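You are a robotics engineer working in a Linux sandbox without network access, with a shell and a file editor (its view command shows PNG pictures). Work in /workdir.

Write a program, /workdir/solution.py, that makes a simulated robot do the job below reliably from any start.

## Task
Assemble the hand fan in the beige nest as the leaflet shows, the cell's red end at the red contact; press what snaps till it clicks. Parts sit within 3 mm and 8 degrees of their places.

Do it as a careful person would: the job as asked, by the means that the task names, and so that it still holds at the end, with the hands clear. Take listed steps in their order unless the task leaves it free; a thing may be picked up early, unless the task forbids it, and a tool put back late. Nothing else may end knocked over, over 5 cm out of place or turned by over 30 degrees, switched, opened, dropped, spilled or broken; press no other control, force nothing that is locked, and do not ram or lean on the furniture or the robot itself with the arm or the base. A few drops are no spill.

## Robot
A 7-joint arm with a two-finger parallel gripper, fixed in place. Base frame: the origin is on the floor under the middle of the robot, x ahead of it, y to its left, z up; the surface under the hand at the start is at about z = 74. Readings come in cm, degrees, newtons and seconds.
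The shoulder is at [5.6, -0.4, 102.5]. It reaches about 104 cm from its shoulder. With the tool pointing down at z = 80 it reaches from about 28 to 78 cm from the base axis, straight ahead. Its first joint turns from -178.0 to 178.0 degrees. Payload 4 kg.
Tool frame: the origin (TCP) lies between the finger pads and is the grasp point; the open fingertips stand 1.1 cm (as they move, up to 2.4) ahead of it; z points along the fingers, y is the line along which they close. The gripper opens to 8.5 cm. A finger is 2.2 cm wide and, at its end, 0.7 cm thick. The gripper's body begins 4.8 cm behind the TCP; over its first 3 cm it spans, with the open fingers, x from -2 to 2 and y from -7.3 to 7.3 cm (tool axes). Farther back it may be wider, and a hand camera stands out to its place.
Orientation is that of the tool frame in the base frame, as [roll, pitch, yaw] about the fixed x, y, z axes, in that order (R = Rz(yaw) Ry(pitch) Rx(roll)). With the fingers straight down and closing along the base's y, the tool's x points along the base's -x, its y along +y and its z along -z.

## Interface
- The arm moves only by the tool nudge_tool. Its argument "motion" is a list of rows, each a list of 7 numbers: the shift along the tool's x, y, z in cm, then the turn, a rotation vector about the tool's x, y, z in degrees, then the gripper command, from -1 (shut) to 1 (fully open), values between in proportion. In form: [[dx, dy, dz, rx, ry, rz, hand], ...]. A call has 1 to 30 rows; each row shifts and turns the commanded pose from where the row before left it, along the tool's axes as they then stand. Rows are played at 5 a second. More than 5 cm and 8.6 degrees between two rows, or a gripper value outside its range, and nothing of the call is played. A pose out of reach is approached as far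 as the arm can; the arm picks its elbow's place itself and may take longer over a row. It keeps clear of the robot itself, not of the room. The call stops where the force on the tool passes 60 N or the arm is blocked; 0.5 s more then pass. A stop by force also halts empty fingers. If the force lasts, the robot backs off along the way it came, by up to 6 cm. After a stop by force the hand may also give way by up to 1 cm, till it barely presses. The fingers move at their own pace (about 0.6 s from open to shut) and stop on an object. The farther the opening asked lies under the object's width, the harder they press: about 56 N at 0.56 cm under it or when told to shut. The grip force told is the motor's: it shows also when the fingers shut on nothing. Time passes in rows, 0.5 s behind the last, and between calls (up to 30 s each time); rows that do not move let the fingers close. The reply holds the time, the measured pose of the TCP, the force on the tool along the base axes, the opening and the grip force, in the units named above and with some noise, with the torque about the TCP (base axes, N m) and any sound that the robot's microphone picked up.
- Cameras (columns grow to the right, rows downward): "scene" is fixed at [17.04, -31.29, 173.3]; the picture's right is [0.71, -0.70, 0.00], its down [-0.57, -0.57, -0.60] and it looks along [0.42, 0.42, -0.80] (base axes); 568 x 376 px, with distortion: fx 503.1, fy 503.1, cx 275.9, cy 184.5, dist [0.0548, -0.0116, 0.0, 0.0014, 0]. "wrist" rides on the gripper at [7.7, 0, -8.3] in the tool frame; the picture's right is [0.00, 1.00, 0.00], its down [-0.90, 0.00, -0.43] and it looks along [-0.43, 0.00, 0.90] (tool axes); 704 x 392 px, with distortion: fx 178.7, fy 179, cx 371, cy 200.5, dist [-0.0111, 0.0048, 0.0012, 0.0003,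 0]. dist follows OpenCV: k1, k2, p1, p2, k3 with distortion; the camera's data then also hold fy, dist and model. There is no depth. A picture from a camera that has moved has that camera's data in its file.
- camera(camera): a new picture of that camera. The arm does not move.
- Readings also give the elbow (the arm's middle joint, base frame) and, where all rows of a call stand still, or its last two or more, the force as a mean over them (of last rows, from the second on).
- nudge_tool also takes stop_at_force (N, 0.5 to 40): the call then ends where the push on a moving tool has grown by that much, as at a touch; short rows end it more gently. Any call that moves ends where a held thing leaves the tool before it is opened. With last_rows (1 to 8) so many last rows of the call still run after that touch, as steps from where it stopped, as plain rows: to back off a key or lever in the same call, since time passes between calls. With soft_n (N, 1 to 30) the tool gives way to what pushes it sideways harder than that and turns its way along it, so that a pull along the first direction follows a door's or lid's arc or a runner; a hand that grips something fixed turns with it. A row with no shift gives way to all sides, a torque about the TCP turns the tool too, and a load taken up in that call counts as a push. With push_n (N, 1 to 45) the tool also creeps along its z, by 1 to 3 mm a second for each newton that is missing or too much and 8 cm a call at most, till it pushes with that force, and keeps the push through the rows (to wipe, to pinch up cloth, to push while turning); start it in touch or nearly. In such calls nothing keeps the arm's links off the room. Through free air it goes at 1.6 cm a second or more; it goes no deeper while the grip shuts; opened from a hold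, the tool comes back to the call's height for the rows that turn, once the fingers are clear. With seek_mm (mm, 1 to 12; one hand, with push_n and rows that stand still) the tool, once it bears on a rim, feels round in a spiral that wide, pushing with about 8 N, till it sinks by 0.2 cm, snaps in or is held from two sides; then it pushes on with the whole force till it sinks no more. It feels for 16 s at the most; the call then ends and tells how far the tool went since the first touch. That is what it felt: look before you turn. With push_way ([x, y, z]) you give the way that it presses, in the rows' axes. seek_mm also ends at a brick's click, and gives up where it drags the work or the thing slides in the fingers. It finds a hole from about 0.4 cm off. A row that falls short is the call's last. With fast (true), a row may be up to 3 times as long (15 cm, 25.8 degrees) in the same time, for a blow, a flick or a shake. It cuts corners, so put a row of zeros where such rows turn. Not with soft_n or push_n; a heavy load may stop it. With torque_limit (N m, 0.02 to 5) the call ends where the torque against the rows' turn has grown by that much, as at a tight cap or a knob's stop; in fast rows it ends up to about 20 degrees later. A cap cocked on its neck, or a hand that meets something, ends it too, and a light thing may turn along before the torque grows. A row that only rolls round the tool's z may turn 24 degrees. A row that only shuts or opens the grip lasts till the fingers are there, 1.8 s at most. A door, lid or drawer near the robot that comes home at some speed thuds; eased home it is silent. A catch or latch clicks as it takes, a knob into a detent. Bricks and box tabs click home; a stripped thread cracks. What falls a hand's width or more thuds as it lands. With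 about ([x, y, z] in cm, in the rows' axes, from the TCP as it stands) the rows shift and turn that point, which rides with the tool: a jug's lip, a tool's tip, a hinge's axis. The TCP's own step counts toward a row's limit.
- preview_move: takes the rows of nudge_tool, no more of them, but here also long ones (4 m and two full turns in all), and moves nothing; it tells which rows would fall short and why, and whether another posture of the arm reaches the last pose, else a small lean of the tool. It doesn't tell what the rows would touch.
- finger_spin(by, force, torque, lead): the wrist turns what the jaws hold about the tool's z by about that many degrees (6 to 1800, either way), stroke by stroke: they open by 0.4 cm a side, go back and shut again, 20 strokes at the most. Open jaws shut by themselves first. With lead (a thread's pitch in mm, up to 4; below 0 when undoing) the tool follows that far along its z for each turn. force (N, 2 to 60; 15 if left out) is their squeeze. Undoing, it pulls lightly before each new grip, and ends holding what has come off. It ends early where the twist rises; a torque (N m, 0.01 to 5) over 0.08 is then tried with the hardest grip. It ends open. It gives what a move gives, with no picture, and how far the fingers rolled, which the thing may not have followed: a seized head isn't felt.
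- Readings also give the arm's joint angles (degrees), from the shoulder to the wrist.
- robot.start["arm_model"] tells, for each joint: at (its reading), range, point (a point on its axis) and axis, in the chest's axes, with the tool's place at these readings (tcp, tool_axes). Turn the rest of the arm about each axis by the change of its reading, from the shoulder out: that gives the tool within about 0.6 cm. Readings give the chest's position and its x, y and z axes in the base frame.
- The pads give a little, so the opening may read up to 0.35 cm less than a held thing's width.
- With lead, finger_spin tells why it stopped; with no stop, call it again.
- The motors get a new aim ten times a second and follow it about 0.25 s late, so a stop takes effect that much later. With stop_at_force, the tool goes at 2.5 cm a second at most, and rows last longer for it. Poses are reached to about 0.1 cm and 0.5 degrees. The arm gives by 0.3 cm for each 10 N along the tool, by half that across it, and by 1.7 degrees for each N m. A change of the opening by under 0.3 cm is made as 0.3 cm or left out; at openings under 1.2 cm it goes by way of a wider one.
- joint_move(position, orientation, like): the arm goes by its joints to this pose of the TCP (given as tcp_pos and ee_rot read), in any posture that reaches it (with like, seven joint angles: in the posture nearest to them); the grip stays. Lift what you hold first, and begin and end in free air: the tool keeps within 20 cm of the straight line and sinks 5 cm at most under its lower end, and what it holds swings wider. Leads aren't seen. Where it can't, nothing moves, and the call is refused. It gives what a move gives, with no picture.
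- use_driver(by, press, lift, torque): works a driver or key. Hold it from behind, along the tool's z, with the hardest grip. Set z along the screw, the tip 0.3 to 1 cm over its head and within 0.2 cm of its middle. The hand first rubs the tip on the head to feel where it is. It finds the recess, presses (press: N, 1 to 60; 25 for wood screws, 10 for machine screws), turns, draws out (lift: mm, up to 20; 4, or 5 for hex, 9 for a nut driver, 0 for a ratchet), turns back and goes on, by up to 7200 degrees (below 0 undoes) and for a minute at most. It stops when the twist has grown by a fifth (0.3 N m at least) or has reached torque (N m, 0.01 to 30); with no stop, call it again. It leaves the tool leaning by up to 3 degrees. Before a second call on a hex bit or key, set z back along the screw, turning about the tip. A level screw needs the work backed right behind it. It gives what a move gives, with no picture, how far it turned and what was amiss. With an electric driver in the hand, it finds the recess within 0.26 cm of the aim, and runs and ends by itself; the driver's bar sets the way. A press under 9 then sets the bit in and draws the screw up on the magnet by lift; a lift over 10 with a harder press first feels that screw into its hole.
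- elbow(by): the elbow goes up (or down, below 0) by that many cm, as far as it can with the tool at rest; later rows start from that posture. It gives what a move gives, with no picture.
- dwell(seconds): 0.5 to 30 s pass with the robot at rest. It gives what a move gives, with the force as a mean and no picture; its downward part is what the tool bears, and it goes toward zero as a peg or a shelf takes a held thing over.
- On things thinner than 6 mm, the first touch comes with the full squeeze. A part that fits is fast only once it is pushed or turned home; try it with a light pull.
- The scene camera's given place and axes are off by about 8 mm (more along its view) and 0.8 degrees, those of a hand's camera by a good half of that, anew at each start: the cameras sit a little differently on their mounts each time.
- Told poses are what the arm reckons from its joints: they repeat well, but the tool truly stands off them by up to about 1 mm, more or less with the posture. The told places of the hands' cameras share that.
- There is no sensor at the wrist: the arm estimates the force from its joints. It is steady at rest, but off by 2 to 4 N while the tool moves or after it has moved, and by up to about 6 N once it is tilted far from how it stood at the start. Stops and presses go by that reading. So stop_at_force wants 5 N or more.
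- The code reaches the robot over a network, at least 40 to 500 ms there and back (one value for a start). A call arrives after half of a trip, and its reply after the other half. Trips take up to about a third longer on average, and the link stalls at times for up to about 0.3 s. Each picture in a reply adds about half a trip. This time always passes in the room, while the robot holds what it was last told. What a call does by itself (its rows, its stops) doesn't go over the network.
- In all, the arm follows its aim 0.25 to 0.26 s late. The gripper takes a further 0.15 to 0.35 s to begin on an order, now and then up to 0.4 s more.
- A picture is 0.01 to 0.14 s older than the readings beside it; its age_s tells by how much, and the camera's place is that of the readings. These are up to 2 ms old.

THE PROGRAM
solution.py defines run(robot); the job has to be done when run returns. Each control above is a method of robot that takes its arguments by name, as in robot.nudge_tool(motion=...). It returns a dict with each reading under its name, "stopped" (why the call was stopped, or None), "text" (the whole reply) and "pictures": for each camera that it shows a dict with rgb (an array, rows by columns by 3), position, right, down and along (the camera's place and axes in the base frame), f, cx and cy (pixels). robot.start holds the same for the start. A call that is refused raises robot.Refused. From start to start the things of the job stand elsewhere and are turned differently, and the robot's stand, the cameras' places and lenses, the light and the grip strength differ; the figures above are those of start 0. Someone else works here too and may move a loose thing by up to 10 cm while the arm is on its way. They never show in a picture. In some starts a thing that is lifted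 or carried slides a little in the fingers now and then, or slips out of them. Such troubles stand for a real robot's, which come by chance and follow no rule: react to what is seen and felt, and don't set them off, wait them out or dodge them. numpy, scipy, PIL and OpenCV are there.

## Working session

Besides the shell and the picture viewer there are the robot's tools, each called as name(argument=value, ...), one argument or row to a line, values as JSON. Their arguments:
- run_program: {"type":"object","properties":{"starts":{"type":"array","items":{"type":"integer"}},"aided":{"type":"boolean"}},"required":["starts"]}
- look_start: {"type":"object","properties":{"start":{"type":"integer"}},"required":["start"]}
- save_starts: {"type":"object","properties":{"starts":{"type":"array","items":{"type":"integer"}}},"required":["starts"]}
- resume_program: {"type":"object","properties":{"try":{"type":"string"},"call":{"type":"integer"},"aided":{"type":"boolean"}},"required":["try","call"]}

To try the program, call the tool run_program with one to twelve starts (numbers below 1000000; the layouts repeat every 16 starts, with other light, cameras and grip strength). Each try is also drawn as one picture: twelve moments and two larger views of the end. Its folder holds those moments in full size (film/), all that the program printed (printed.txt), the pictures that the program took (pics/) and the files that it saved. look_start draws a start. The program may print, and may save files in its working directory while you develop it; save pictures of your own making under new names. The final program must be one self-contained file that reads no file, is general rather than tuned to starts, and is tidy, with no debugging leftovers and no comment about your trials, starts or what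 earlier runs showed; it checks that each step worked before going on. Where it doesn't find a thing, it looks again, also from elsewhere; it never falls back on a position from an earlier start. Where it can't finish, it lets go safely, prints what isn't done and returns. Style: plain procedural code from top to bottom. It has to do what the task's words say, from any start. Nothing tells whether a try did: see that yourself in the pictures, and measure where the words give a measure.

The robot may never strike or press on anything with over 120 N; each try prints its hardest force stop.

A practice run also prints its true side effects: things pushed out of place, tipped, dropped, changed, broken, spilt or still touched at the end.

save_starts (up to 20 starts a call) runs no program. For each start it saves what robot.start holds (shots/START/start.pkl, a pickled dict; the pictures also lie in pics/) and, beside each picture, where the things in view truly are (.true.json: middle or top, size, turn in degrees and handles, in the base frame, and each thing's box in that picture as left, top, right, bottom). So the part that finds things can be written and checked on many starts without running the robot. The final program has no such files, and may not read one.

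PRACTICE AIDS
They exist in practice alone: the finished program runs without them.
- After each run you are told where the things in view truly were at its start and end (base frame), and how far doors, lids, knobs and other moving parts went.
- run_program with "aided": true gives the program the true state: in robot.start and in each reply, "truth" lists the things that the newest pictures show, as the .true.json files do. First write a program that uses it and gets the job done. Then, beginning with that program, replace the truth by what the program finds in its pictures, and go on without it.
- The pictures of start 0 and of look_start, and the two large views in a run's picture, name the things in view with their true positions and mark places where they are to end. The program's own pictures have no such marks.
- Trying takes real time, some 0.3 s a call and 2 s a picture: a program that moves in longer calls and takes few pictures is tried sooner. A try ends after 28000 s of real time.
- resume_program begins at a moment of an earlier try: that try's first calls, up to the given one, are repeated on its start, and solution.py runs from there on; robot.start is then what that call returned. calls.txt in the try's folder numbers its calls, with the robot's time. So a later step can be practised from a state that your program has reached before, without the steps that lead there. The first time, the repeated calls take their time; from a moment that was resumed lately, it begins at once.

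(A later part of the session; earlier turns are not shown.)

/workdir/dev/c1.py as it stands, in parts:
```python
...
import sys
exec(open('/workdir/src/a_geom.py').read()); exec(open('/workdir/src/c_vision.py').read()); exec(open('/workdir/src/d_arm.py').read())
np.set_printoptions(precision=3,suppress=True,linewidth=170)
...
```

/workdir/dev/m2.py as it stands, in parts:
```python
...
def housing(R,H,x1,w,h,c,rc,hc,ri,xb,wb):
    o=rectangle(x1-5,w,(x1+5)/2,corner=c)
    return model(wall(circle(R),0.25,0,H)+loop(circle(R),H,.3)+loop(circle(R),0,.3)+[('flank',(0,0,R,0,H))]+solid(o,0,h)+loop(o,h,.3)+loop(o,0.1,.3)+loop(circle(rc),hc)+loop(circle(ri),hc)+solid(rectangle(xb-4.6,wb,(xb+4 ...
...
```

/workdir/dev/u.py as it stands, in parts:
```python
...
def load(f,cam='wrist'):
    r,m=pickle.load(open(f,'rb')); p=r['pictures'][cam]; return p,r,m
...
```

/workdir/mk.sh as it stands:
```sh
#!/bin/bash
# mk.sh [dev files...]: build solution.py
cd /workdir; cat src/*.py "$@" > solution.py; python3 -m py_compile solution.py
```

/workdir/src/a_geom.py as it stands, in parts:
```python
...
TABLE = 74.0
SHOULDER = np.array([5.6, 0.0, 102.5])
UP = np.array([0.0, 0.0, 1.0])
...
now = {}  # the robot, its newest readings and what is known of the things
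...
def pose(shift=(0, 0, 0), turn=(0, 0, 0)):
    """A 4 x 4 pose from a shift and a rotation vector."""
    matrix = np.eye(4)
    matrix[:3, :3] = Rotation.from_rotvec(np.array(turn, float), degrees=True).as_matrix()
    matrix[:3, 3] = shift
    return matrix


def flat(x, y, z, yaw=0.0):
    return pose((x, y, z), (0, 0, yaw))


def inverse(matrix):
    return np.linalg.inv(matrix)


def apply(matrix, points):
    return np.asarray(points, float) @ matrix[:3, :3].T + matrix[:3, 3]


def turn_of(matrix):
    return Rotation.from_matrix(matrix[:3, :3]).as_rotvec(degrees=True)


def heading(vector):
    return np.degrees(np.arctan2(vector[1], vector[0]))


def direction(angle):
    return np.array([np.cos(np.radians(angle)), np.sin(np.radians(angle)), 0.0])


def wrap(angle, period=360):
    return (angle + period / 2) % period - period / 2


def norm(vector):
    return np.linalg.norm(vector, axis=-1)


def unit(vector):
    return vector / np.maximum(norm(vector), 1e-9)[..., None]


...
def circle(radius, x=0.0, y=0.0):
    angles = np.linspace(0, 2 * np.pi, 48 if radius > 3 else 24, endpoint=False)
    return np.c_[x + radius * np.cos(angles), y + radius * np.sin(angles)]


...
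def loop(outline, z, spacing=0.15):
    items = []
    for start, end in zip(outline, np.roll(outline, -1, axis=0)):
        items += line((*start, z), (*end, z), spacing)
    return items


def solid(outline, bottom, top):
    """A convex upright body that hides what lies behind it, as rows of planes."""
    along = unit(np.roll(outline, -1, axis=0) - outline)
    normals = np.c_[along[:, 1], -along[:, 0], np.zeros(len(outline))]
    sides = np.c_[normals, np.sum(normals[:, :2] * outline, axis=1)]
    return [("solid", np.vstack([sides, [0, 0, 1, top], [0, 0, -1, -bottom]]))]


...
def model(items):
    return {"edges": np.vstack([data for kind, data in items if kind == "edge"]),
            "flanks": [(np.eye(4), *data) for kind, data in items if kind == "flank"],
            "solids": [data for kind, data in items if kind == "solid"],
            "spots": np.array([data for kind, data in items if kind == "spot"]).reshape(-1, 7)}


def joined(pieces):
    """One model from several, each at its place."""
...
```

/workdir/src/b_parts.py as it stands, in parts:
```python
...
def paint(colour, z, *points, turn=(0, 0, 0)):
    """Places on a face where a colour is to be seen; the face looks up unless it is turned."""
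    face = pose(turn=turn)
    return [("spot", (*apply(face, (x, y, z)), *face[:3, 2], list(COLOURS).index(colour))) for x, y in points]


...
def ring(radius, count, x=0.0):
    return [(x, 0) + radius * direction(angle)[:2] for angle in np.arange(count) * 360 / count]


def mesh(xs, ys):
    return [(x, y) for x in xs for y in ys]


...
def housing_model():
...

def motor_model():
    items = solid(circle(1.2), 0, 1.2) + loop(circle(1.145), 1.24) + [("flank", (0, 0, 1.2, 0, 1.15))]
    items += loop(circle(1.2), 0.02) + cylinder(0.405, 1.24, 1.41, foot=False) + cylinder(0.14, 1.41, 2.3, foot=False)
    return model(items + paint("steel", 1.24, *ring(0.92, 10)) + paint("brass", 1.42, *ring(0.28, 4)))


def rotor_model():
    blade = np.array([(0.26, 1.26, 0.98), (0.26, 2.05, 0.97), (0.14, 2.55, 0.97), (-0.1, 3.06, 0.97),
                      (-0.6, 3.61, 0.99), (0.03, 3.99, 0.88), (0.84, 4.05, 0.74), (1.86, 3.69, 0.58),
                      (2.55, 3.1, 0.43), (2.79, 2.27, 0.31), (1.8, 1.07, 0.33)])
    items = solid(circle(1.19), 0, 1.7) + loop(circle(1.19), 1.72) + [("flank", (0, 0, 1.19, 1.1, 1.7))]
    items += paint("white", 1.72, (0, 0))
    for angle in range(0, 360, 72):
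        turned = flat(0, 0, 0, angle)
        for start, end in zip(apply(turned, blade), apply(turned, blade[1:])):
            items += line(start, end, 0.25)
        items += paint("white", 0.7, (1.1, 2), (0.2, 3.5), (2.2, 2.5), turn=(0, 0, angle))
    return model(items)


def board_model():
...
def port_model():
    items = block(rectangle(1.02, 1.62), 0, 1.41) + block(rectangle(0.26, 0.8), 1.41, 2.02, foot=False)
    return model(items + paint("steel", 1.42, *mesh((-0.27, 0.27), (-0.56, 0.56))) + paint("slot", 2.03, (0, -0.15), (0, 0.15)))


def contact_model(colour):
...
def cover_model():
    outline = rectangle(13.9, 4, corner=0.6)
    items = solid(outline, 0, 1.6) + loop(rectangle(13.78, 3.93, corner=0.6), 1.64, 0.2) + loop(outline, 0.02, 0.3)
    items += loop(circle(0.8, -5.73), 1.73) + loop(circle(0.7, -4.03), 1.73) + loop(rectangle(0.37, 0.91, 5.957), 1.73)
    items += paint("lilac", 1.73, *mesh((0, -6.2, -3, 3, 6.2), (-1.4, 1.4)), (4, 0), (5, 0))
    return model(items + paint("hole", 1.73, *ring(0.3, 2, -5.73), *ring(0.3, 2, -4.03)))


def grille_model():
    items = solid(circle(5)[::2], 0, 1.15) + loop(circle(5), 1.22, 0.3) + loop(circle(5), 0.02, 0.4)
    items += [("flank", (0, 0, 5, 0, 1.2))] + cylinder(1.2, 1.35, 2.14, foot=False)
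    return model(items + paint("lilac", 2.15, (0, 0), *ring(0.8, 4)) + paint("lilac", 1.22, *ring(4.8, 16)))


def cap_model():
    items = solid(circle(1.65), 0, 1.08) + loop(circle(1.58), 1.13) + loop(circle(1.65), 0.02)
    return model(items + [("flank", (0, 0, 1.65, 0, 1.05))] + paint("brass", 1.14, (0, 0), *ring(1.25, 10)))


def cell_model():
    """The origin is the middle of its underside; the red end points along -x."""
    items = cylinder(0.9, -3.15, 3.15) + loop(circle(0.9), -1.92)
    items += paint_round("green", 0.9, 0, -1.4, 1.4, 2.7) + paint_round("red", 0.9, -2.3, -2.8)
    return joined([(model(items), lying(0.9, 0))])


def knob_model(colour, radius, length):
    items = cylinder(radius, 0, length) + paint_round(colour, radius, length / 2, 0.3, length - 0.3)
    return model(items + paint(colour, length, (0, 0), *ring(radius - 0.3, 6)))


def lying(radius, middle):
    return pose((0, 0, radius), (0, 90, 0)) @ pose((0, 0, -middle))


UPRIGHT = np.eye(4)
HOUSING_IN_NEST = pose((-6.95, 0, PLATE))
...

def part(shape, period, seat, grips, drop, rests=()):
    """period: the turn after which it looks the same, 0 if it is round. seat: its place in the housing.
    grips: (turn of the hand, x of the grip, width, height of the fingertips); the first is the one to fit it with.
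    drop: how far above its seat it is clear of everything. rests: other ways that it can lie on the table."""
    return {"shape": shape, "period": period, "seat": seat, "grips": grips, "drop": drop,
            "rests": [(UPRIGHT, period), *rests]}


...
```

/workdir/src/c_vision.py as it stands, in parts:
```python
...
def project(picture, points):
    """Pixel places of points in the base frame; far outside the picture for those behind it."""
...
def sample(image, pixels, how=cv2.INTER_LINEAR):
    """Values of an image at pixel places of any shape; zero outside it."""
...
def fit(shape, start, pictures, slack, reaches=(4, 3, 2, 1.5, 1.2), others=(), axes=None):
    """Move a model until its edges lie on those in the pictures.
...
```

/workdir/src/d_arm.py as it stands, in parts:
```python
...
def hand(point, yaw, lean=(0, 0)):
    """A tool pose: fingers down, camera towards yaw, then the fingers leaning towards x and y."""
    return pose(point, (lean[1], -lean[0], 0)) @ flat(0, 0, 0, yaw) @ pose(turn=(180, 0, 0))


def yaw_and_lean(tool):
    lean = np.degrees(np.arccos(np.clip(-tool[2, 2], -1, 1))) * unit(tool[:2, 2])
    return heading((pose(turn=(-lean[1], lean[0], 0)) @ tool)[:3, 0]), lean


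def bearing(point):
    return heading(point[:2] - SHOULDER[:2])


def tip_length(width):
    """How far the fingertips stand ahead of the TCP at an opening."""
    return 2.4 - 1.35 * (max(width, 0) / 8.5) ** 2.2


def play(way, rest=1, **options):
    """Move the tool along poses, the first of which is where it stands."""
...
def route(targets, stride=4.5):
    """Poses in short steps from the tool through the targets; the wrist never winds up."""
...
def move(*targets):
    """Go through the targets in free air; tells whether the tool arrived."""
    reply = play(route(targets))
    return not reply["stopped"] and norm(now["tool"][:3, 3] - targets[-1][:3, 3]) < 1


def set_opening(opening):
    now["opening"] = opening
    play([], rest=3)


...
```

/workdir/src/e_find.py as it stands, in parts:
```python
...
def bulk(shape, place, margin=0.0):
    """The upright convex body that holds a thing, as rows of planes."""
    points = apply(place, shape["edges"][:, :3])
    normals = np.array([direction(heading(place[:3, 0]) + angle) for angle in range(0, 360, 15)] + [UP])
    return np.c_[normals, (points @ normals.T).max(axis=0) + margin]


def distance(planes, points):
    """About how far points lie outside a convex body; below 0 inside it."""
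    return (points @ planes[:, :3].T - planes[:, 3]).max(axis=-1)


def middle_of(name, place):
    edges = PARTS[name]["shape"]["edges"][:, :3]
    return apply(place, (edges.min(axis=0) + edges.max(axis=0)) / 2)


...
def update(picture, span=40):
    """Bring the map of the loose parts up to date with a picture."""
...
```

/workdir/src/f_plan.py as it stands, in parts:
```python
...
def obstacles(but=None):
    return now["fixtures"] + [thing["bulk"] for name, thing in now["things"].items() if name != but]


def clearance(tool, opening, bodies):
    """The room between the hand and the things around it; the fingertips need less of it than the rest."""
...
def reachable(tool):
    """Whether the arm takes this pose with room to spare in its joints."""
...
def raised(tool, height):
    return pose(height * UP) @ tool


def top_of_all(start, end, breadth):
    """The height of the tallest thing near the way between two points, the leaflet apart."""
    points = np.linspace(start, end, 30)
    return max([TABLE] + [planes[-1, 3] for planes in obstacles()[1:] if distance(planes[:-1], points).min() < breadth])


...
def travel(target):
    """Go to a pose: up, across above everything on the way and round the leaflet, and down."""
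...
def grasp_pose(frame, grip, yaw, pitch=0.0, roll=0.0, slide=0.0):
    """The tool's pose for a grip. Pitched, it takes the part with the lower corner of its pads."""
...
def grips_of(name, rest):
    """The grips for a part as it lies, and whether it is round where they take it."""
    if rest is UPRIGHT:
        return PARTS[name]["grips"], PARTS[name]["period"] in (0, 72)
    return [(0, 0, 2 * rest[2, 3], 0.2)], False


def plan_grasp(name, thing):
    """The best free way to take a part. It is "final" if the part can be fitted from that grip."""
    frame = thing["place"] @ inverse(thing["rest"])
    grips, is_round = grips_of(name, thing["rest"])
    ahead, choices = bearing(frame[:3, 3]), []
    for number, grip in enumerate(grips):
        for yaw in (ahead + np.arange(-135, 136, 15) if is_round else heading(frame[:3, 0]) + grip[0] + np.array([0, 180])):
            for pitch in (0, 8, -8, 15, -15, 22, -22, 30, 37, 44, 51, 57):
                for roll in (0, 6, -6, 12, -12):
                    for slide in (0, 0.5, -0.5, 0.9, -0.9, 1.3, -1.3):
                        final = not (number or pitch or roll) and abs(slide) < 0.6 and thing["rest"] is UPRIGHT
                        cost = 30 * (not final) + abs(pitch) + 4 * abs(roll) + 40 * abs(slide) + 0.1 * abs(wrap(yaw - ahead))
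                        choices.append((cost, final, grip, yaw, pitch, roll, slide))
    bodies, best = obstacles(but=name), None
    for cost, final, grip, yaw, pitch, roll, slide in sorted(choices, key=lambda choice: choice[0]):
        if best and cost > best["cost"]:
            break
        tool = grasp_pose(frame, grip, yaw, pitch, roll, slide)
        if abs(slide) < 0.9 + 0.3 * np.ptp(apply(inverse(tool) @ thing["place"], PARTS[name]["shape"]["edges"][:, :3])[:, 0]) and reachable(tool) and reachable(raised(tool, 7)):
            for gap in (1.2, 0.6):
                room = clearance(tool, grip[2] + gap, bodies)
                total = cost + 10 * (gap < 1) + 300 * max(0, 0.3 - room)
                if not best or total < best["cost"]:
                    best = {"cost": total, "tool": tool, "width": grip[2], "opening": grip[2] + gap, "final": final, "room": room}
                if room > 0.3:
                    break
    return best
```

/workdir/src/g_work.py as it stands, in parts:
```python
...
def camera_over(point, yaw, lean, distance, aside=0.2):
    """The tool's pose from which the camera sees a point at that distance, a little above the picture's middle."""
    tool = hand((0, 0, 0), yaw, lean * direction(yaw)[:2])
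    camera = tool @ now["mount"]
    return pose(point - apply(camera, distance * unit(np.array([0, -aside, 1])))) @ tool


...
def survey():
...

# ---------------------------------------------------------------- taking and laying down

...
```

```bash
cd /workdir && python3 - <<'E'
import re
s=open('src/b_parts.py').read()
a=s.index('def motor_model'); b=s.index('def rotor_model')
s=s[:a]+'''def motor_model():
    items = solid(circle(1.15), 0, 1.4) + loop(circle(1.16), 1.45) + loop(circle(0.4), 1.57)
    items += solid(circle(0.14), 1.4, 2.3) + loop(circle(0.14)[::6], 2.3)
    return model(items + paint("steel", 1.45, *ring(0.95, 10)) + paint("brass", 1.58, *ring(0.28, 4)))


'''+s[b:]
a=s.index('\n\n\n\ndef part(')
s=s[:a]+'''


def part(shape, period, seat, grips, drop, presses, rests=()):
    """period: the turn after which it looks the same, 0 if it is round. seat: its place in the housing.
    grips: (turn of the hand, x of the grip, width, height of the fingertips); the first is the one to fit it with.
    drop: how far above its seat it is clear of everything. presses: (x, height, opening) where the fingertips
    press it home. rests: other ways that it can lie on the table."""
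    return {"shape": shape, "period": period, "seat": seat, "grips": grips, "drop": drop, "presses": presses,
            "rests": [(UPRIGHT, period), *rests]}


PARTS = {
    "housing": part(housing_model(), 360, pose(), [(0, 6.3, 4.0, 0.25)], 1.4, []),
    "motor": part(motor_model(), 0, pose((0, 0, 0.25)), [(0, 0, 2.4, 0.85)], 0.6, [(0, 1.45, 1.2)]),
    "rotor": part(rotor_model(), 72, pose((0, 0, 1.73)), [(0, 0, 2.38, 1.12)], 1.1, [(0, 1.72, 0)]),
    "board": part(board_model(), 360, pose((7.14, 0, 0.75)), [(0, 0, 1.2, 0.6), (90, 0, 2.8, 0.35)], 0.5, [(0, 0.93, 0.6)]),
    "port": part(port_model(), 180, pose((17.95, 0, 0.2)), [(0, 0, 1.62, 0.95), (90, 0, 1.02, 0.5)], 1.0, [(0, 2.02, 0)]),
    "black contact": part(contact_model("black"), 180, pose((16.76, 0, 0.2)), [(0, 0, 2.4, 1.3), (90, 0, 0.71, 0.7)], 1.5, [(-0.6, 1.91, 0)]),
    "red contact": part(contact_model("red"), 180, pose((9.38, 0, 0.2)), [(0, 0, 2.4, 1.3), (90, 0, 0.71, 0.7)], 1.5, [(0.6, 1.91, 0)]),
    "cell": part(cell_model(), 360, pose((13.07, 0, 0.3)), [(0, 0, 1.8, 0.7)], 1.9, [(0, 1.8, 0)]),
    "cover": part(cover_model(), 360, pose((12.02, 0, 1.0)), [(0, 0.6, 4.0, 0.6)], 1.6, [(0.6, 1.72, 0)]),
    "key": part(knob_model("orange", 0.59, 1.58), 0, pose((7.99, 0, 1.7)), [(0, 0, 1.18, 1.05)], 1.1, [(0, 1.58, 0)], [(lying(0.59, 0.79), 180)]),
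    "knob": part(knob_model("white", 0.7, 1.98), 0, pose((6.29, 0, 1.7)), [(0, 0, 1.4, 1.4)], 1.6, [(0, 1.98, 0)], [(lying(0.7, 0.99), 180)]),
    "grille": part(grille_model(), 0, pose((0, 0, 2.6)), [(0, 0, 2.4, 1.52)], 0.5, [(0, 2.14, 0)]),
    "cap": part(cap_model(), 0, pose((0, 0, 3.95)), [(0, 0, 3.3, 0.35)], 0.9, [(0, 1.13, 0)]),
}


'''
open('src/b_parts.py','w').write(s)
s=open('src/a_geom.py').read()
s=s.replace('''def turn_of(matrix):''','''def standing(place):
    return place[2, 2] > 0.7


def turn_of(matrix):''')
open('src/a_geom.py','w').write(s)
s=open('src/f_plan.py').read()
s=s.replace('rest is UPRIGHT','standing(rest)').replace('thing["rest"] is UPRIGHT','standing(thing["rest"])')
s=s.replace('''    return max([TABLE] + [planes''','''    return max([TABLE + 2.3] + [planes''')
open('src/f_plan.py','w').write(s)
s=open('src/g_work.py').read()
s=s[:s.index('# ---------------------------------------------------------------- taking and laying')]
open('src/g_work.py','w').write(s)
E
cat > src/h_handle.py <<'E'
# ---------------------------------------------------------------- taking and laying down

def slack_for(name, rest, shift, turn):
    return shift, shift, 0, 0, 0, turn if PARTS[name]["period"] or not standing(rest) else 0


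def remember(name, place, rest):
    now["things"][name] = {"place": place, "rest": rest, "quality": 0.6, "fresh": False,
                           "bulk": bulk(PARTS[name]["shape"], place), "middle": middle_of(name, place)}


def locate(name):
    """Hover over a part until a fresh picture shows it where it was thought to be; gives the planned grasp."""
    for _ in range(4):
        thing = now["things"][name]
        grasp = plan_grasp(name, thing)
        log("plan", name, grasp["final"], round(grasp["room"], 2), *yaw_and_lean(grasp["tool"]))
        now["opening"] = grasp["opening"]
        back = direction(yaw_and_lean(grasp["tool"])[0])
        travel(pose(6 * UP - 2 * back) @ grasp["tool"])
        update(snap(), 20)
        seen = now["things"][name]
        log("seen", name, seen["fresh"], round(seen["quality"], 2), seen["middle"], seen["middle"] - thing["middle"])
        if seen["fresh"] and seen["quality"] > 0.4 and norm(seen["middle"] - thing["middle"]) < 1.5:
            return plan_grasp(name, seen)


def take(name, grasp):
    """Close the fingers on a part and measure how it sits in them."""
    shape, thing = PARTS[name]["shape"], now["things"][name]
    now["opening"] = grasp["opening"]
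    travel(raised(grasp["tool"], 3))
    reply = play(route([grasp["tool"]], 1), stop_at_force=8)
    log("down", reply["stopped"], (inverse(grasp["tool"]) @ now["tool"])[:3, 3], turn_of(inverse(grasp["tool"]) @ now["tool"]))
    set_opening(grasp["width"] - 0.55)
    picture = snap()
    place, share = fit(shape, thing["place"], [picture], slack_for(name, thing["rest"], 0.2, 3))
    now["held"] = {"name": name, "pose": inverse(picture["tool"]) @ place, "width": now["width"], "rest": thing["rest"]}
    log("gripped", now["width"], now["reply"]["grip_force"], round(share, 2), (inverse(picture["tool"]) @ place)[:3, 3] - (inverse(picture["tool"]) @ thing["place"])[:3, 3], now["held"]["pose"][:3, 3], turn_of(inverse(thing["place"]) @ place))
    del now["things"][name]
    return True


def free(tool, opening, name):
    return reachable(tool) and reachable(raised(tool, 6)) and clearance(tool, opening, obstacles(but=name)) > 0.5


def end_view(place, length, end):
    """The tool's pose from which the camera looks at one end of a lying rod."""
    yaw = heading(end * place[:3, 2])
    tool = hand((0, 0, 0), yaw, -20 * direction(yaw)[:2])
    return pose(apply(place, (0, 0, length / 2)) + 2.6 * UP - 1.0 * direction(yaw) - apply(tool, (0, 0, 1.4))) @ tool


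def righting_grasp(place, length, end=1):
    """The tool's pose that takes a lying part by its top, leaning so far that it can stand the part up."""
    yaw = heading(-end * place[:3, 2])
    tool = hand((0, 0, 0), yaw, 60 * direction(yaw)[:2])
    corner = apply(place, (0, 0, length / 2 + end * (length / 2 - 0.25)))
    corner[2] = TABLE + 0.15
    return pose(corner - apply(tool, (-1.1, 0, tip_length(1.3)))) @ tool


def can_right(name, place, rest):
    length, width = PARTS[name]["shape"]["edges"][:, 2].max(), PARTS[name]["grips"][0][2]
    return all(free(righting_grasp(place, length, end), width + 1.2, name) and free(end_view(place, length, end), 4, name)
               for end in (1, -1))


def workable(name, place, rest):
    """Whether the next step is possible with a part that lies so."""
    if not standing(rest):
        return can_right(name, place, rest)
    grip = PARTS[name]["grips"][0]
    yaws = [bearing(place[:3, 3])] if PARTS[name]["period"] in (0, 72) else heading(place[:3, 0]) + np.array([0, 180])
    return any(free(grasp_pose(place, grip, yaw), grip[2] + 3, name) for yaw in yaws)


def free_spot(name, rest):
    """The nearest place on the table where the held part can be laid so and then worked with."""
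    held, here = now["held"]["pose"], now["tool"][:3, 3]
    points = PARTS[name]["shape"]["edges"][::3, :3]
    middle = (points.min(axis=0) + points.max(axis=0)) / 2 * (1, 1, 0) if standing(rest) else np.zeros(3)
    spots = [np.r_[(SHOULDER + radius * direction(angle))[:2], TABLE] for radius in range(38, 64, 3) for angle in range(-56, 57, 4)]
    spots = [spot for spot in spots if 36 < spot[0] and abs(spot[1]) < 46]
    bodies = obstacles()
    for spot in sorted(spots, key=lambda spot: norm(spot - here)):
        if min(distance(planes[:-1], spot) for planes in bodies) < 4:
            continue
        ahead = bearing(spot) - yaw_and_lean(rest @ inverse(held))[0]
        for turn in (0, 30, -30, 60, -60, 90, -90, 120, -120):
            place = flat(*spot, ahead + turn) @ pose(-middle) @ rest
            if (min(distance(planes[:-1], apply(place, points)).min() for planes in bodies) > 2.5
                    and free(place @ inverse(held), now["width"] + 1.2, name) and workable(name, place, rest)):
                return place


def let_go(gap):
    set_opening(now["width"] + gap)
    now["held"] = None


def lay(name, rest):
    """Put the held part down on a free spot, lying that way."""
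    place = free_spot(name, rest)
    tool = place @ inverse(now["held"]["pose"])
    log("lay at", place[:3, 3], *yaw_and_lean(tool))
    travel(raised(tool, 1))
    play(route([raised(tool, -0.4)], 0.25), stop_at_force=5)
    state("laid")
    snap()
    let_go(1.2)
    move(raised(now["tool"], 3))
    remember(name, place, rest)


def bore_darkness(name, picture, place, end):
    """How much darker the middle of a rod's end is than the rest of that face."""
    length, radius = PARTS[name]["shape"]["edges"][:, 2].max(), PARTS[name]["grips"][0][2] / 2
    face = place @ pose((0, 0, length * (end > 0)))

    def light(points):
        return sample(picture["image"][..., 0], project(picture, apply(face, np.array(points))))

    middle = light([(*point, 0) for point in mesh(np.linspace(-0.15, 0.15, 7), np.linspace(-0.15, 0.15, 7))]).min()
    return 1 - middle / np.median(light(ring(0.68 * radius, 16) @ np.eye(3)[:2]))


def stand_up(name):
    """Find the open end of a lying rod, take the rod by the other one and stand it on the table."""
    thing, shape = now["things"][name], PARTS[name]["shape"]
    length, width = shape["edges"][:, 2].max(), PARTS[name]["grips"][0][2]
    now["opening"], views = 4, {}
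    for end in (1, -1):
        travel(end_view(thing["place"], length, end))
        views[end] = snap()
    place, share = fit(shape, thing["place"], list(views.values()), (0.2, 0.2, 0, 0, 0, 5))
    darkness = {end: bore_darkness(name, views[end], place, end) for end in views}
    log("bore", share, darkness, place[:3, 3] - thing["place"][:3, 3], heading(place[:3, 2]))
    if darkness[1] > darkness[-1]:
        place = place @ pose((0, 0, length), (180, 0, 0))
    thing["place"] = place
    take(name, {"tool": righting_grasp(place, length), "width": width, "opening": width + 1.2})
    lay(name, UPRIGHT)


def fetch(name):
    """Get a part into the fingers, upright and in the grip that it is fitted with."""
    for _ in range(6):
        grasp = locate(name)
        thing = now["things"][name]
        if not standing(thing["rest"]) and can_right(name, thing["place"], thing["rest"]):
            stand_up(name)
        elif take(name, grasp):
            if grasp["final"]:
                return True
            lay(name, thing["rest"])


# ---------------------------------------------------------------- fitting

def assembly():
    return joined([(PARTS[name]["shape"], place) for name, place in now["fitted"].items()])


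def seat_pose(name):
    """The tool's pose in which the held part is in its seat, with the camera towards the tail where there is a choice."""
    part, held = PARTS[name], now["held"]["pose"]
    seat = now["housing"] @ part["seat"]
    off = heading((seat @ inverse(held))[:3, 0]) - heading(seat[:3, 0])
    period = part["period"] if part["period"] >= 180 else 1
    turn = min(range(0, 360, period), key=lambda turn: abs(wrap(off + turn - part.get("view", 180))))
    return seat @ flat(0, 0, 0, turn) @ inverse(held)


def measure(name):
    """From one picture: how the held part sits in the fingers, and where the housing is."""
    picture, shape, held = snap(), PARTS[name]["shape"], now["held"]
    expected = picture["tool"] @ held["pose"]
    screens = [(assembly()["solids"], now["housing"])]
    place, share = fit(shape, expected, [picture], slack_for(name, UPRIGHT, 0.1, 2), (3, 2, 1.5, 1.2), screens)
    line = ["  held", round(share, 2), (place[:3, 3] - expected[:3, 3])[:2], turn_of(place @ inverse(expected))[2].round(2)]
    held["pose"] = inverse(picture["tool"]) @ place
    if now["fitted"]:
        old = now["housing"]
        now["housing"], share = fit(assembly(), old, [picture], (0.05, 0.05, 0, 0, 0, 0.3), (2, 1.5, 1.2), [(shape["solids"], place)])
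        line += ["base", round(share, 2), (inverse(old) @ now["housing"])[:2, 3], turn_of(inverse(old) @ now["housing"])[2].round(2)]
    error = inverse(now["housing"] @ PARTS[name]["seat"]) @ place
    log(*line, "err", error[:3, 3], turn_of(error)[2].round(1))
    return error


def shift(vector, stride=4.5, **options):
    """Move the tool by a vector from where it was last sent."""
    count = int(np.ceil(norm(np.array(vector)) / stride)) or 1
    return play([pose(np.multiply(vector, k / count)) @ now["tool"] for k in range(count + 1)], **options)


def push(force):
    way = unit(-UP - 0.13 * direction(bearing(now["tool"][:3, 3]))) @ now["tool"][:3, :3]
    return play([], rest=6, push_n=force, push_way=list(map(float, way)))


E
cat > dev/hooks.py <<'E'


# ---- dev hooks
import pickle as _pk, time as _time, glob as _glob
np.set_printoptions(precision=3, suppress=True, linewidth=170, legacy="1.25")
_dev = {"n": 0, "truth": {}, "calls": 0}
TN = {"housing": "fan housing", "board": "circuit board", "cell": "battery cell", "port": "charging port", "motor": "fan motor", "rotor": "small rotor", "grille": "front grille", "cap": "centre cap", "cover": "long cover", "knob": "speed knob", "key": "power key", "red contact": "red contact", "black contact": "black contact"}
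_snap = snap
class _Spy:
    def __init__(s, r): s.r = r; s.start = r.start; s.Refused = r.Refused; s.keep(r.start)
    def keep(s, o):
        for t in o.get("truth") or []: _dev["truth"][t["name"]] = {**t, "call": _dev["calls"]}
        if "wrist" in (o.get("pictures") or {}): _dev["rgb"] = o["pictures"]["wrist"]["rgb"]
    def __getattr__(s, k):
        def f(**kw):
            o = getattr(s.r, k)(**kw); _dev["calls"] += 1; s.keep(o)
            if k != "camera":
                with open("replies.txt", "a") as h: h.write(f"#{_dev['calls']} {k} { {a: (b if a != 'motion' else len(b)) for a, b in kw.items()} }\n{o['text']}\n")
                odd = [l for l in o["text"].split("\n") if l.startswith("heard")]
                if o.get("stopped") and "as much as was asked" not in o["stopped"]: odd.append(o["stopped"][:150])
                if odd: log("      !!", *odd)
            return o
        return f
def _state(): return {k: v for k, v in now.items() if k not in ("robot", "reply")}
def snap():
    p = _snap(); _dev["n"] += 1; p["n"] = _dev["n"]
    q = {k: v for k, v in p.items() if k not in ("image", "clear")}; q["rgb"] = _dev["rgb"]; q["truth"] = dict(_dev["truth"])
    q["now"] = _state(); q["call"] = _dev["calls"]
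    _pk.dump(q, open(f"p{_dev['n']:03d}.pkl", "wb"))
    return p
def log(*a):
    with open("log.txt", "a") as h: print(f"[c{_dev['calls']} p{_dev['n']}]", *[round(float(x), 2) if isinstance(x, (float, np.floating)) else x for x in a], file=h)
def truth(name):
    t = _dev["truth"].get(TN[name])
    if not t: return ""
    return f"TRUE {apply(inverse(now['housing']), t['centre']).round(2)} foot {t['foot_top_z'][0] - now['housing'][2, 3]:.2f} yaw {t['yaw']} tilt {t['tilt']}" + (" (old)" if t["call"] != _dev["calls"] else "")
def state(tag):
    r = now["reply"]; h = now.get("held")
    p = (inverse(now["housing"]) @ now["tool"] @ (h["pose"] if h else pose((0, 0, tip_length(now["width"])))))[:3, 3]
    log("   ", tag, p.round(2), "F", r["contact_force"], "w", r["gripper_width"], "stop" if r["stopped"] else "")
def checkpoint(name):
    log("=====", name); _pk.dump((_state(), _dev["calls"], _dev["n"]), open(f"ck_{name.split()[0]}.pkl", "wb"))
def restore(robot, run, name):
    st, _dev["calls"], _dev["n"] = _pk.load(open(_glob.glob(f"/workdir/runs/{run}*/ck_{name.split()[0]}.pkl")[0], "rb"))
    now.clear(); now.update(st); now["robot"] = _Spy(robot); play([])
_wake = wake
def wake(robot): _wake(_Spy(robot))
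E
cat > dev/e4.py <<'E'
def inspect(name):
    pics = []
    c = apply(now["housing"] @ PARTS[name]["seat"], (0, 0, 1))
    yaw = yaw_and_lean(now["tool"])[0]; now["opening"] = 6
    for dy, lean in ((0, -10), (-80 * np.sign(yaw), -10)):
        travel(camera_over(c, yaw + dy, lean, 15, -0.05)); pics.append(snap())
    return pics
def seated(name, start):
    part = PARTS[name]; pics = inspect(name)
    now["housing"], s0 = fit(assembly(), now["housing"], pics, (.1, .1, 0, 0, 0, .5), (2, 1.5, 1.2), [(part["shape"]["solids"], now["housing"] @ start)])
    place, share = fit(part["shape"], now["housing"] @ start, pics, (.2, .2, .3, 3, 3, 3 if part["period"] else 0), others=[(assembly()["solids"], now["housing"])])
    rel = inverse(now["housing"]) @ place
    log("SEATED", name, s0, share, rel[:3, 3], turn_of(rel).round(1), truth(name))
    return rel
def put(name):
    part = PARTS[name]; checkpoint(name)
    fetch(name)
    travel(raised(seat_pose(name), part["drop"] + 0.5))
    for k in range(3):
        e = measure(name)
        if k == 2 or (k and norm(e[:2, 3]) < 0.05): break
        move(raised(seat_pose(name), part["drop"] + 0.2))
    shift(-(part["drop"] + 0.6) * UP, 0.25, stop_at_force=6); state("touch")
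    push(10); state("push"); snap()
    rough = inverse(now["housing"]) @ now["tool"] @ now["held"]["pose"]
    shift(0.2 * UP); let_go(0.45); state("opened")
    move(raised(now["tool"], 3)); now["loose"].remove(name)
    if name == "housing":
        pics = inspect(name)
        now["housing"], share = fit(part["shape"], now["housing"], pics, (.2, .2, 0, 0, 0, 1)); now["fitted"][name] = np.eye(4)
        log("housing in nest", share, (inverse(now["nest"]) @ now["housing"])[:3, 3], turn_of(inverse(now["nest"]) @ now["housing"]))
        now["fixtures"].append(bulk(part["shape"], now["housing"], 2.2)); return
    yaw = yaw_and_lean(now["tool"])[0]
    rel = seated(name, flat(*part["seat"][:2, 3], rough[2, 3], heading(rough[:3, 0])))
    for x, top, opening in part["presses"]:
        now["opening"] = opening
        point = apply(now["housing"] @ part["seat"], (x, 0, top))
        travel(hand(point + (tip_length(opening) + 1.2) * UP, yaw))
        shift(-1.8 * UP, 0.25, stop_at_force=6); state("tips")
        for f in (12, 20, 28, 36, 45):
            push(f); state(f"push{f}")
        shift(3.5 * UP)
    now["fitted"][name] = seated(name, flat(*part["seat"][:2, 3], rel[2, 3], heading(rel[:3, 0])))
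def run(robot):
    if RESUME: restore(robot, *RESUME)
    else:
        wake(robot); survey(); now["housing"] = now["nest"] @ HOUSING_IN_NEST
    for name in list(now["loose"]):
        put(name)
        if name == LAST: break
    checkpoint("end")
RESUME = None
LAST = "cell"
E
./mk.sh dev/hooks.py dev/e4.py
```

```text
(no output)
```

run_program(
  starts=[22],
  aided=true,
)

```text
start 22: the program ran to its end; ended at 448 s after 290 calls; force stops 0; side effects: none; picture: runs/013_start22/film.png
truly, at the start (base frame, cm): fan housing middle [37.7, 24.4, 75.5], turned 128.0 degrees; circuit board middle [44.0, -36.0, 74.9], turned 112.0 degrees; red contact middle [62.9, -9.6, 74.9], turned 88.0 degrees; black contact middle [65.3, -5.3, 74.9], turned 113.0 degrees; battery cell middle [71.5, -17.9, 74.9], turned -21.0 degrees; charging port middle [51.1, -23.0, 75.0], turned -38.0 degrees; fan motor middle [60.4, 39.5, 75.2], turned 38.0 degrees; small rotor middle [63.1, 24.7, 74.8], turned 43.0 degrees; front grille middle [71.0, 52.9, 75.0], turned -19.0 degrees; centre cap middle [53.3, -12.5, 74.6], turned -85.0 degrees; long cover middle [41.3, -3.1, 74.8], turned -60.0 degrees; speed knob middle [43.7, -13.8, 74.7], turned -25.0 degrees; power key middle [41.0, -24.4, 74.6], turned 107.0 degrees
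truly, at the end (base frame, cm): fan housing middle [53.9, 5.9, 76.7], turned -90.0 degrees; circuit board middle [53.8, 5.7, 76.8], turned -90.0 degrees; red contact middle [53.9, 3.5, 76.4], turned -90.0 degrees; black contact middle [53.8, -3.9, 76.5], turned -89.0 degrees; battery cell middle [53.9, -0.2, 76.5], turned -90.0 degrees; charging port middle [53.8, -5.0, 76.5], turned 90.0 degrees; fan motor middle [53.9, 12.9, 76.6], turned 93.0 degrees; small rotor middle [53.7, 12.9, 77.8], turned 110.0 degrees; front grille middle [71.0, 52.9, 75.0], turned -19.0 degrees; centre cap middle [53.3, -12.5, 74.6], turned -85.0 degrees; long cover middle [41.3, -3.1, 74.8], turned -60.0 degrees; speed knob middle [43.7, -13.8, 74.7], turned -25.0 degrees; power key middle [41.0, -24.4, 74.6], turned 107.0 degrees; leaflet middle [86.7, 6.0, 87.3], turned -90.0 degrees
```

```bash
cd /workdir; grep -v "plan\|seen\|down" runs/013_start22/log.txt | cut -c1-170 | tail -n +2
```

```text
[c33 p13] ===== housing
[c39 p15] gripped 4.0 31.4 0.7 [ 0.024  0.079 -0.   ] [6.338 0.053 2.444] [ 0.     0.    -0.679]
[c42 p16]   held 0.69 [0.008 0.   ] 0.04 err [-0.079  0.075  1.868] -0.0
[c44 p17]   held 0.69 [-0.004 -0.002] -0.01 err [ 0.003 -0.053  1.618] 0.5
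[c46 p18]   held 0.7 [0.002 0.002] 0.01 err [0.02  0.043 1.615] -0.0
[c47 p18]     touch [0.02 0.03 0.02] F [-0.7, -0.4, 0.8] w 4.0 stop
[c48 p18]     push [0.01 0.05 0.01] F [-0.1, -2.3, 6.7] w 4.0 
[c51 p19]     opened [ 6.38 -0.07  0.15] F [0.4, 2.6, 3.0] w 4.52 
[c56 p21] housing in nest 0.74 [-6.92   0.029  1.17 ] [0.    0.    0.366]
[c56 p21] ===== motor
[c62 p23] gripped 2.4 26.3 0.84 [ 0.06   0.049 -0.   ] [0.064 0.032 3.261] [0. 0. 0.]
[c64 p24]   held 0.77 [ 0.005 -0.039] -0.0 base 0.61 [-0.004  0.   ] -0.0 err [0.058 0.032 1.137] 144.1
[c66 p25]   held 0.77 [0.    0.002] -0.0 base 0.71 [-0.019 -0.002] -0.0 err [-0.016  0.059  0.756] 144.1
[c68 p26]   held 0.82 [ 0.002 -0.   ] -0.0 base 0.64 [-0.015  0.003] 0.0 err [ 0.007 -0.025  0.835] 144.1
[c69 p26]     touch [0.01 0.02 0.35] F [1.4, 0.4, 1.5] w 2.4 stop
[c70 p26]     push [-0.01  0.06  0.33] F [0.2, 0.0, 11.1] w 2.4 
[c73 p27]     opened [ 0.   -0.03  1.33] F [1.3, 1.3, 0.1] w 2.84 
[c78 p29] SEATED motor 0.7 0.85 [ 0.016 -0.034  0.294] [ -1.2   1.8 144. ] TRUE [-0.13 -0.1   1.53] foot 0.33 yaw 93.0 tilt 0
[c80 p29]     tips [-0.03 -0.01  1.83] F [-0.1, 0.2, 1.6] w 1.24 stop
[c81 p29]     push12 [-0.03  0.04  1.8 ] F [-1.9, -1.0, 12.4] w 1.24 
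[c82 p29]       !! heard: snap
[c82 p29]     push20 [-0.02  0.01  1.69] F [-4.3, -1.8, 20.9] w 1.24 
[c83 p29]     push28 [-0.02  0.01  1.69] F [-4.8, -2.3, 29.6] w 1.28 
[c84 p29]     push36 [-0.01  0.01  1.67] F [-6.9, -2.3, 36.4] w 1.08 
[c85 p29]     push45 [-0.02  0.01  1.67] F [-8.0, -2.8, 46.5] w 1.08 
[c86 p29]       !! stopped in row 2: the held thing left the tool; the commanded pose is now the measured one
[c90 p31] SEATED motor 0.7 0.95 [-0.016 -0.013  0.161] [  0.4   0.7 144.1] TRUE [-0.05 -0.12  1.43] foot 0.23 yaw 93.0 tilt 0
[c90 p31] ===== rotor
[c96 p33] gripped 2.4 30.8 0.83 [ 0.     0.035 -0.   ] [0.046 0.033 3.456] [0.    0.    0.007]
[c98 p34]   held 0.82 [0.006 0.012] -0.17 base 0.52 [-0.028 -0.002] -0.13 err [-0.007 -0.094  1.603] -144.3
[c100 p35]   held 0.85 [-0. -0.] 0.02 base 0.54 [-0.023  0.008] -0.33 err [0.04  0.027 1.265] -143.9
[c101 p35]     touch [0.01 0.07 1.85] F [1.1, 0.6, 0.9] w 2.4 stop
[c102 p35]     push [-0.    0.08  1.84] F [0.9, 0.0, 9.2] w 2.4 
[c105 p36]     opened [0.05 0.04 3.03] F [0.8, 0.0, 1.1] w 2.84 
[c110 p38] SEATED rotor 0.57 0.88 [-0.005  0.036  1.863] [  -0.2   -0.3 -144.1] TRUE [-0.05 -0.13  2.73] foot 1.83 yaw 110.0 tilt 0
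[c112 p38]     tips [-0.01  0.03  3.58] F [0.3, 1.4, 1.6] w 0.0 stop
[c113 p38]     push12 [-0.02  0.06  3.56] F [-0.5, 1.0, 11.6] w 0.0 
[c114 p38]     push20 [-0.03  0.07  3.54] F [-3.1, 0.2, 20.5] w 0.0 
[c115 p38]     push28 [-0.03  0.07  3.53] F [-4.6, 0.1, 27.6] w 0.0 
[c116 p38]       !! heard: snap
[c116 p38]     push36 [-0.01  0.01  3.42] F [-7.6, -0.7, 38.3] w 0.0 
[c117 p38]     push45 [-0.    0.01  3.41] F [-9.4, -0.5, 47.4] w 0.0 
[c122 p40] SEATED rotor 0.56 0.85 [-0.011  0.008  1.743] [  -0.1    0.  -144.2] TRUE [-0.06 -0.23  2.63] foot 1.73 yaw 110.0 tilt 0
[c122 p40] ===== board
[c128 p42] gripped 1.2 34.1 0.72 [-0.022  0.014  0.   ] [0.098 0.019 3.047] [ 0.     0.    -0.006]
[c130 p43]   held 0.59 [ 0.037 -0.024] -0.07 base 0.81 [0.033 0.031] -0.07 err [0.068 0.197 1.104] -0.1
[c132 p44]   held 0.63 [-0.005  0.001] 0.29 base 0.77 [-0.014  0.021] -0.02 err [-0.062 -0.026  0.732] 0.2
[c134 p45]   held 0.61 [ 0.006 -0.001] 0.24 base 0.78 [ 0.032 -0.015] -0.02 err [0.038 0.048 0.642] 0.4
[c135 p45]     touch [7.14 0.04 0.75] F [0.2, 0.1, 3.3] w 1.2 stop
[c136 p45]     push [7.14 0.03 0.72] F [-1.7, -0.1, 10.3] w 1.2 
[c139 p46]     opened [ 7.21 -0.03  1.45] F [1.3, 0.2, 1.7] w 1.64 
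[c144 p48] SEATED board 0.68 0.76 [ 7.138 -0.029  0.747] [ 0.   0.9 -0.1] TRUE [ 7.   -0.08  1.63] foot 0.73 yaw -90.0 tilt 0
[c146 p48]     tips [7.13 0.   1.73] F [-0.3, -0.2, 1.8] w 0.6 stop
[c147 p48]     push12 [7.11 0.04 1.72] F [-0.8, -0.6, 10.8] w 0.6 
[c148 p48]     push20 [7.1 0.1 1.7] F [-1.6, -0.2, 21.1] w 0.6 
[c149 p48]     push28 [7.1  0.1  1.69] F [-4.7, -0.5, 30.2] w 0.6 
[c150 p48]     push36 [7.1  0.11 1.69] F [-4.9, -1.3, 35.9] w 0.6 
[c151 p48]     push45 [7.1  0.11 1.69] F [-7.3, -0.9, 47.1] w 0.6 
[c156 p50] SEATED board 0.67 0.8 [ 7.157 -0.076  0.779] [-0.1 -0.1 -0.5] TRUE [ 7.11 -0.17  1.63] foot 0.73 yaw -90.0 tilt 0
[c156 p50] ===== port
[c162 p52] gripped 1.6 31.3 0.88 [-0.097  0.077  0.   ] [-0.096  0.045  3.374] [0.    0.    0.058]
[c164 p53]   held 0.73 [ 0.016 -0.014] -0.16 base 0.63 [ 0.024 -0.034] 0.31 err [0.019 0.011 1.384] -0.9
[c166 p54]   held 0.71 [0.006 0.004] -0.24 base 0.62 [ 0.007 -0.02 ] 0.14 err [ 0.018 -0.002  1.294] -0.3
[c167 p54]     touch [18.03 -0.06  0.47] F [0.6, 0.1, 1.2] w 1.6 stop
[c168 p54]     push [18.03 -0.06  0.45] F [-3.1, -0.5, 10.7] w 1.6 
[c171 p55]     opened [17.92 -0.13  1.5 ] F [0.8, 1.7, 0.0] w 2.08 
[c176 p57] SEATED port 0.58 0.6 [17.87  -0.203  0.349] [0.5 1.4 0. ] TRUE [17.8  -0.32  1.33] foot 0.33 yaw 90.0 tilt 0
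[c178 p57]     tips [17.93  0.07  2.44] F [1.0, -0.6, 1.7] w 0.0 stop
[c179 p57]     push12 [17.93  0.07  2.4 ] F [0.3, -0.6, 13.2] w 0.0 
[c180 p57]     push20 [17.93  0.09  2.39] F [-1.8, -0.6, 21.0] w 0.0 
[c181 p57]     push28 [17.95  0.1   2.37] F [-3.7, -0.9, 30.1] w 0.0 
[c182 p57]     push36 [17.94  0.12  2.36] F [-5.5, 0.3, 37.4] w 0.0 
[c183 p57]     push45 [17.95  0.12  2.35] F [-7.2, -0.5, 46.5] w 0.0 
[c188 p59] SEATED port 0.59 0.67 [17.969 -0.167  0.427] [-0.9 -1.2  0.9] TRUE [17.79 -0.27  1.33] foot 0.33 yaw 90.0 tilt 0
[c188 p59] ===== black contact
[c194 p61] gripped 2.4 30.9 0.86 [-0.005  0.099  0.   ] [-0.01   0.03   3.594] [0.    0.    0.069]
[c196 p62]   held 0.78 [-0.     0.016] -0.29 base 0.62 [-0.014 -0.   ] 0.2 err [ 0.016 -0.101  1.959] -0.2
[c198 p63]   held 0.76 [ 0.001 -0.004] -0.13 base 0.65 [ 0.009 -0.019] 0.08 err [0.031 0.06  1.753] -0.4
[c200 p64]   held 0.76 [0.001 0.009] -0.09 base 0.64 [-0.009 -0.004] 0.05 err [0.036 0.012 1.714] -0.1
[c201 p64]     touch [16.77 -0.13  0.3 ] F [-0.3, 0.6, 1.7] w 2.4 stop
[c202 p64]     push [16.78 -0.12  0.3 ] F [-2.5, 0.6, 9.4] w 2.4 
[c205 p65]     opened [16.8  -0.16  1.61] F [0.6, 0.3, 1.3] w 2.88 
[c210 p67] SEATED black contact 0.57 0.73 [16.914 -0.07   0.36 ] [ 0.5 -5.1  0.7] TRUE [16.69 -0.21  1.33] foot 0.33 yaw -89.0 tilt 0
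[c212 p67]     tips [16.18  0.01  2.21] F [0.0, 0.9, 1.3] w 0.0 stop
[c213 p67]     push12 [16.18  0.03  2.2 ] F [-2.1, 0.5, 12.4] w 0.0 
[c214 p67]     push20 [16.18  0.04  2.19] F [-3.8, 1.7, 19.9] w 0.0 
[c215 p67]     push28 [16.19  0.04  2.17] F [-6.0, 1.1, 30.8] w 0.0 
[c216 p67]     push36 [16.18  0.04  2.16] F [-7.7, 1.2, 36.4] w 0.0 
[c217 p67]     push45 [16.18  0.02  2.16] F [-9.1, 2.0, 46.9] w 0.0 
[c222 p69] SEATED black contact 0.6 0.73 [16.86  -0.104  0.367] [ 0.8 -3.8  1. ] TRUE [16.69 -0.29  1.33] foot 0.33 yaw -89.0 tilt 0
[c222 p69] ===== red contact
[c229 p71] gripped 2.4 31.1 0.89 [ 0.024  0.037 -0.   ] [-0.021  0.044  3.674] [ 0.     0.    -0.156]
[c232 p72]   held 0.78 [-0.011  0.037] 0.18 base 0.7 [-0.024  0.059] -0.23 err [-0.03  -0.086  1.936] 0.6
[c234 p73]   held 0.72 [0.001 0.004] 0.27 base 0.73 [-0.017 -0.006] -0.02 err [ 0.01  -0.017  1.745] 0.4
[c235 p73]     touch [ 9.4  -0.01  0.33] F [0.4, 0.9, 1.0] w 2.4 stop
[c236 p73]     push [ 9.4  -0.01  0.33] F [-2.5, 0.5, 10.3] w 2.4 
[c239 p74]     opened [ 9.41 -0.04  1.72] F [0.3, 1.5, 0.3] w 2.88 
[c244 p76] SEATED red contact 0.66 0.75 [9.48  0.025 0.312] [ 1.2 -3.   1.6] TRUE [ 9.32 -0.12  1.33] foot 0.33 yaw -90.0 tilt 0
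[c246 p76]     tips [ 9.95 -0.    2.21] F [0.8, 0.3, 0.7] w 0.0 stop
[c247 p76]     push12 [9.95 0.02 2.19] F [-0.5, 0.2, 11.5] w 0.0 
[c248 p76]     push20 [9.95 0.03 2.18] F [-3.4, -0.1, 21.0] w 0.0 
[c249 p76]     push28 [9.95 0.02 2.18] F [-4.6, -1.3, 28.7] w 0.0 
[c250 p76]     push36 [9.95 0.02 2.17] F [-5.9, -1.0, 37.6] w 0.0 
[c251 p76]     push45 [9.95 0.03 2.16] F [-8.9, -1.8, 47.3] w 0.0 
[c256 p78] SEATED red contact 0.64 0.68 [9.392 0.01  0.338] [1.7 0.1 1.4] TRUE [ 9.32 -0.22  1.33] foot 0.33 yaw -90.0 tilt 0
[c256 p78] ===== cell
[c262 p80] gripped 1.8 30.4 0.67 [0.032 0.001 0.   ] [0.023 0.041 3.086] [0.    0.    0.203]
[c264 p81]   held 0.82 [0.011 0.03 ] 0.2 base 0.66 [ 0.001 -0.027] -0.11 err [ 0.029 -0.012  2.391] 0.5
[c266 p82]   held 0.88 [0.01  0.012] -0.33 base 0.69 [-0.009  0.   ] 0.08 err [-0.085  0.115  2.168] -0.4
[c268 p83]   held 0.82 [-0.007 -0.004] 0.06 base 0.64 [ 0.022 -0.012] -0.0 err [-0.033 -0.056  2.067] -0.4
[c269 p83]     touch [13.14 -0.09  0.41] F [0.4, 1.2, 1.0] w 1.8 stop
[c270 p83]     push [13.14 -0.07  0.41] F [-0.4, 0.7, 10.0] w 1.8 
[c273 p84]     opened [13.08 -0.08  0.98] F [-0.4, 0.2, 2.7] w 2.12 
[c278 p86] SEATED cell 0.63 0.9 [13.115 -0.03   0.502] [ 0.1  0.4 -0. ] TRUE [13.01 -0.09  1.33] foot 0.43 yaw -90.0 tilt 0
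[c280 p86]     tips [13.06 -0.09  2.18] F [0.5, 0.2, 2.8] w 0.0 stop
[c281 p86]     push12 [13.05 -0.02  2.17] F [0.0, 0.5, 13.1] w 0.0 
[c282 p86]     push20 [13.1   0.05  2.15] F [-0.9, -0.5, 18.7] w 0.0 
[c283 p86]     push28 [13.09  0.06  2.14] F [-2.8, 0.1, 29.0] w 0.0 
[c284 p86]     push36 [13.09  0.06  2.14] F [-4.2, -0.4, 38.2] w 0.0 
[c285 p86]     push45 [13.09  0.06  2.14] F [-5.8, 0.9, 46.2] w 0.0 
[c290 p88] SEATED cell 0.63 0.87 [13.092 -0.028  0.457] [0.1 0.2 0.1] TRUE [12.99 -0.1   1.33] foot 0.43 yaw -90.0 tilt 0
[c290 p88] ===== end
```

```bash
cd /workdir && python3 - <<'E'
s=open('src/b_parts.py').read()
for a,b in (('pose((0, 0, 0.25))','pose((0, 0, 0.21))'),('pose((0, 0, 1.73))','pose((0, 0, 1.71))'),('(7.14, 0, 0.75)','(7.14, 0, 0.72)'),('(17.95, 0, 0.2)','(17.95, 0, 0.32)'),('(16.76, 0, 0.2)','(16.78, 0, 0.31)'),('(9.38, 0, 0.2)','(9.4, 0, 0.31)'),('(13.07, 0, 0.3)','(13.09, 0, 0.41)'),
 ('0.5, [(0, 0.93, 0.6)])','0.5, [])'),('1.0, [(0, 2.02, 0)])','0.9, [])'),('1.5, [(-0.6, 1.91, 0)])','1.0, [])'),('1.5, [(0.6, 1.91, 0)])','1.0, [])'),('1.9, [(0, 1.8, 0)])','1.8, [])')):
    assert a in s,a; s=s.replace(a,b)
open('src/b_parts.py','w').write(s)
E
sed -i 's/^RESUME = None/RESUME = ("013_start22", "end")/; s/^LAST = .*/LAST = "cap"/' dev/e4.py; ./mk.sh dev/hooks.py dev/e4.py
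```

```text
(no output)
```

resume_program(
  try="013_start22",
  call=290,
  aided=true,
)

```text
start 22: the program ran to its end; ended at 763 s after 206 calls; force stops 0; side effects: none; picture: runs/014_start22/film.png
truly, at the start (base frame, cm): fan housing middle [37.7, 24.4, 75.5], turned 128.0 degrees; circuit board middle [44.0, -36.0, 74.9], turned 112.0 degrees; red contact middle [62.9, -9.6, 74.9], turned 88.0 degrees; black contact middle [65.3, -5.3, 74.9], turned 113.0 degrees; battery cell middle [71.5, -17.9, 74.9], turned -21.0 degrees; charging port middle [51.1, -23.0, 75.0], turned -38.0 degrees; fan motor middle [60.4, 39.5, 75.2], turned 38.0 degrees; small rotor middle [63.1, 24.7, 74.8], turned 43.0 degrees; front grille middle [71.0, 52.9, 75.0], turned -19.0 degrees; centre cap middle [53.3, -12.5, 74.6], turned -85.0 degrees; long cover middle [41.3, -3.1, 74.8], turned -60.0 degrees; speed knob middle [43.7, -13.8, 74.7], turned -25.0 degrees; power key middle [41.0, -24.4, 74.6], turned 107.0 degrees
truly, at the end (base frame, cm): fan housing middle [53.8, 5.9, 76.7], turned -90.0 degrees; circuit board middle [53.8, 5.8, 76.8], turned -89.0 degrees; red contact middle [53.8, 3.5, 76.4], turned -90.0 degrees; fan motor middle [53.8, 12.9, 76.6], turned 93.0 degrees; small rotor middle [53.6, 12.9, 77.8], turned 110.0 degrees; front grille middle [53.8, 12.9, 78.9], turned 37.0 degrees; centre cap middle [53.8, 12.9, 79.6], turned 66.0 degrees; long cover middle [53.8, 0.9, 77.1], turned -90.0 degrees; speed knob middle [53.8, 6.6, 77.9], turned 105.0 degrees; power key middle [40.9, -24.7, 74.6], turned 22.0 degrees; leaflet middle [86.7, 6.0, 87.3], turned -90.0 degrees
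```

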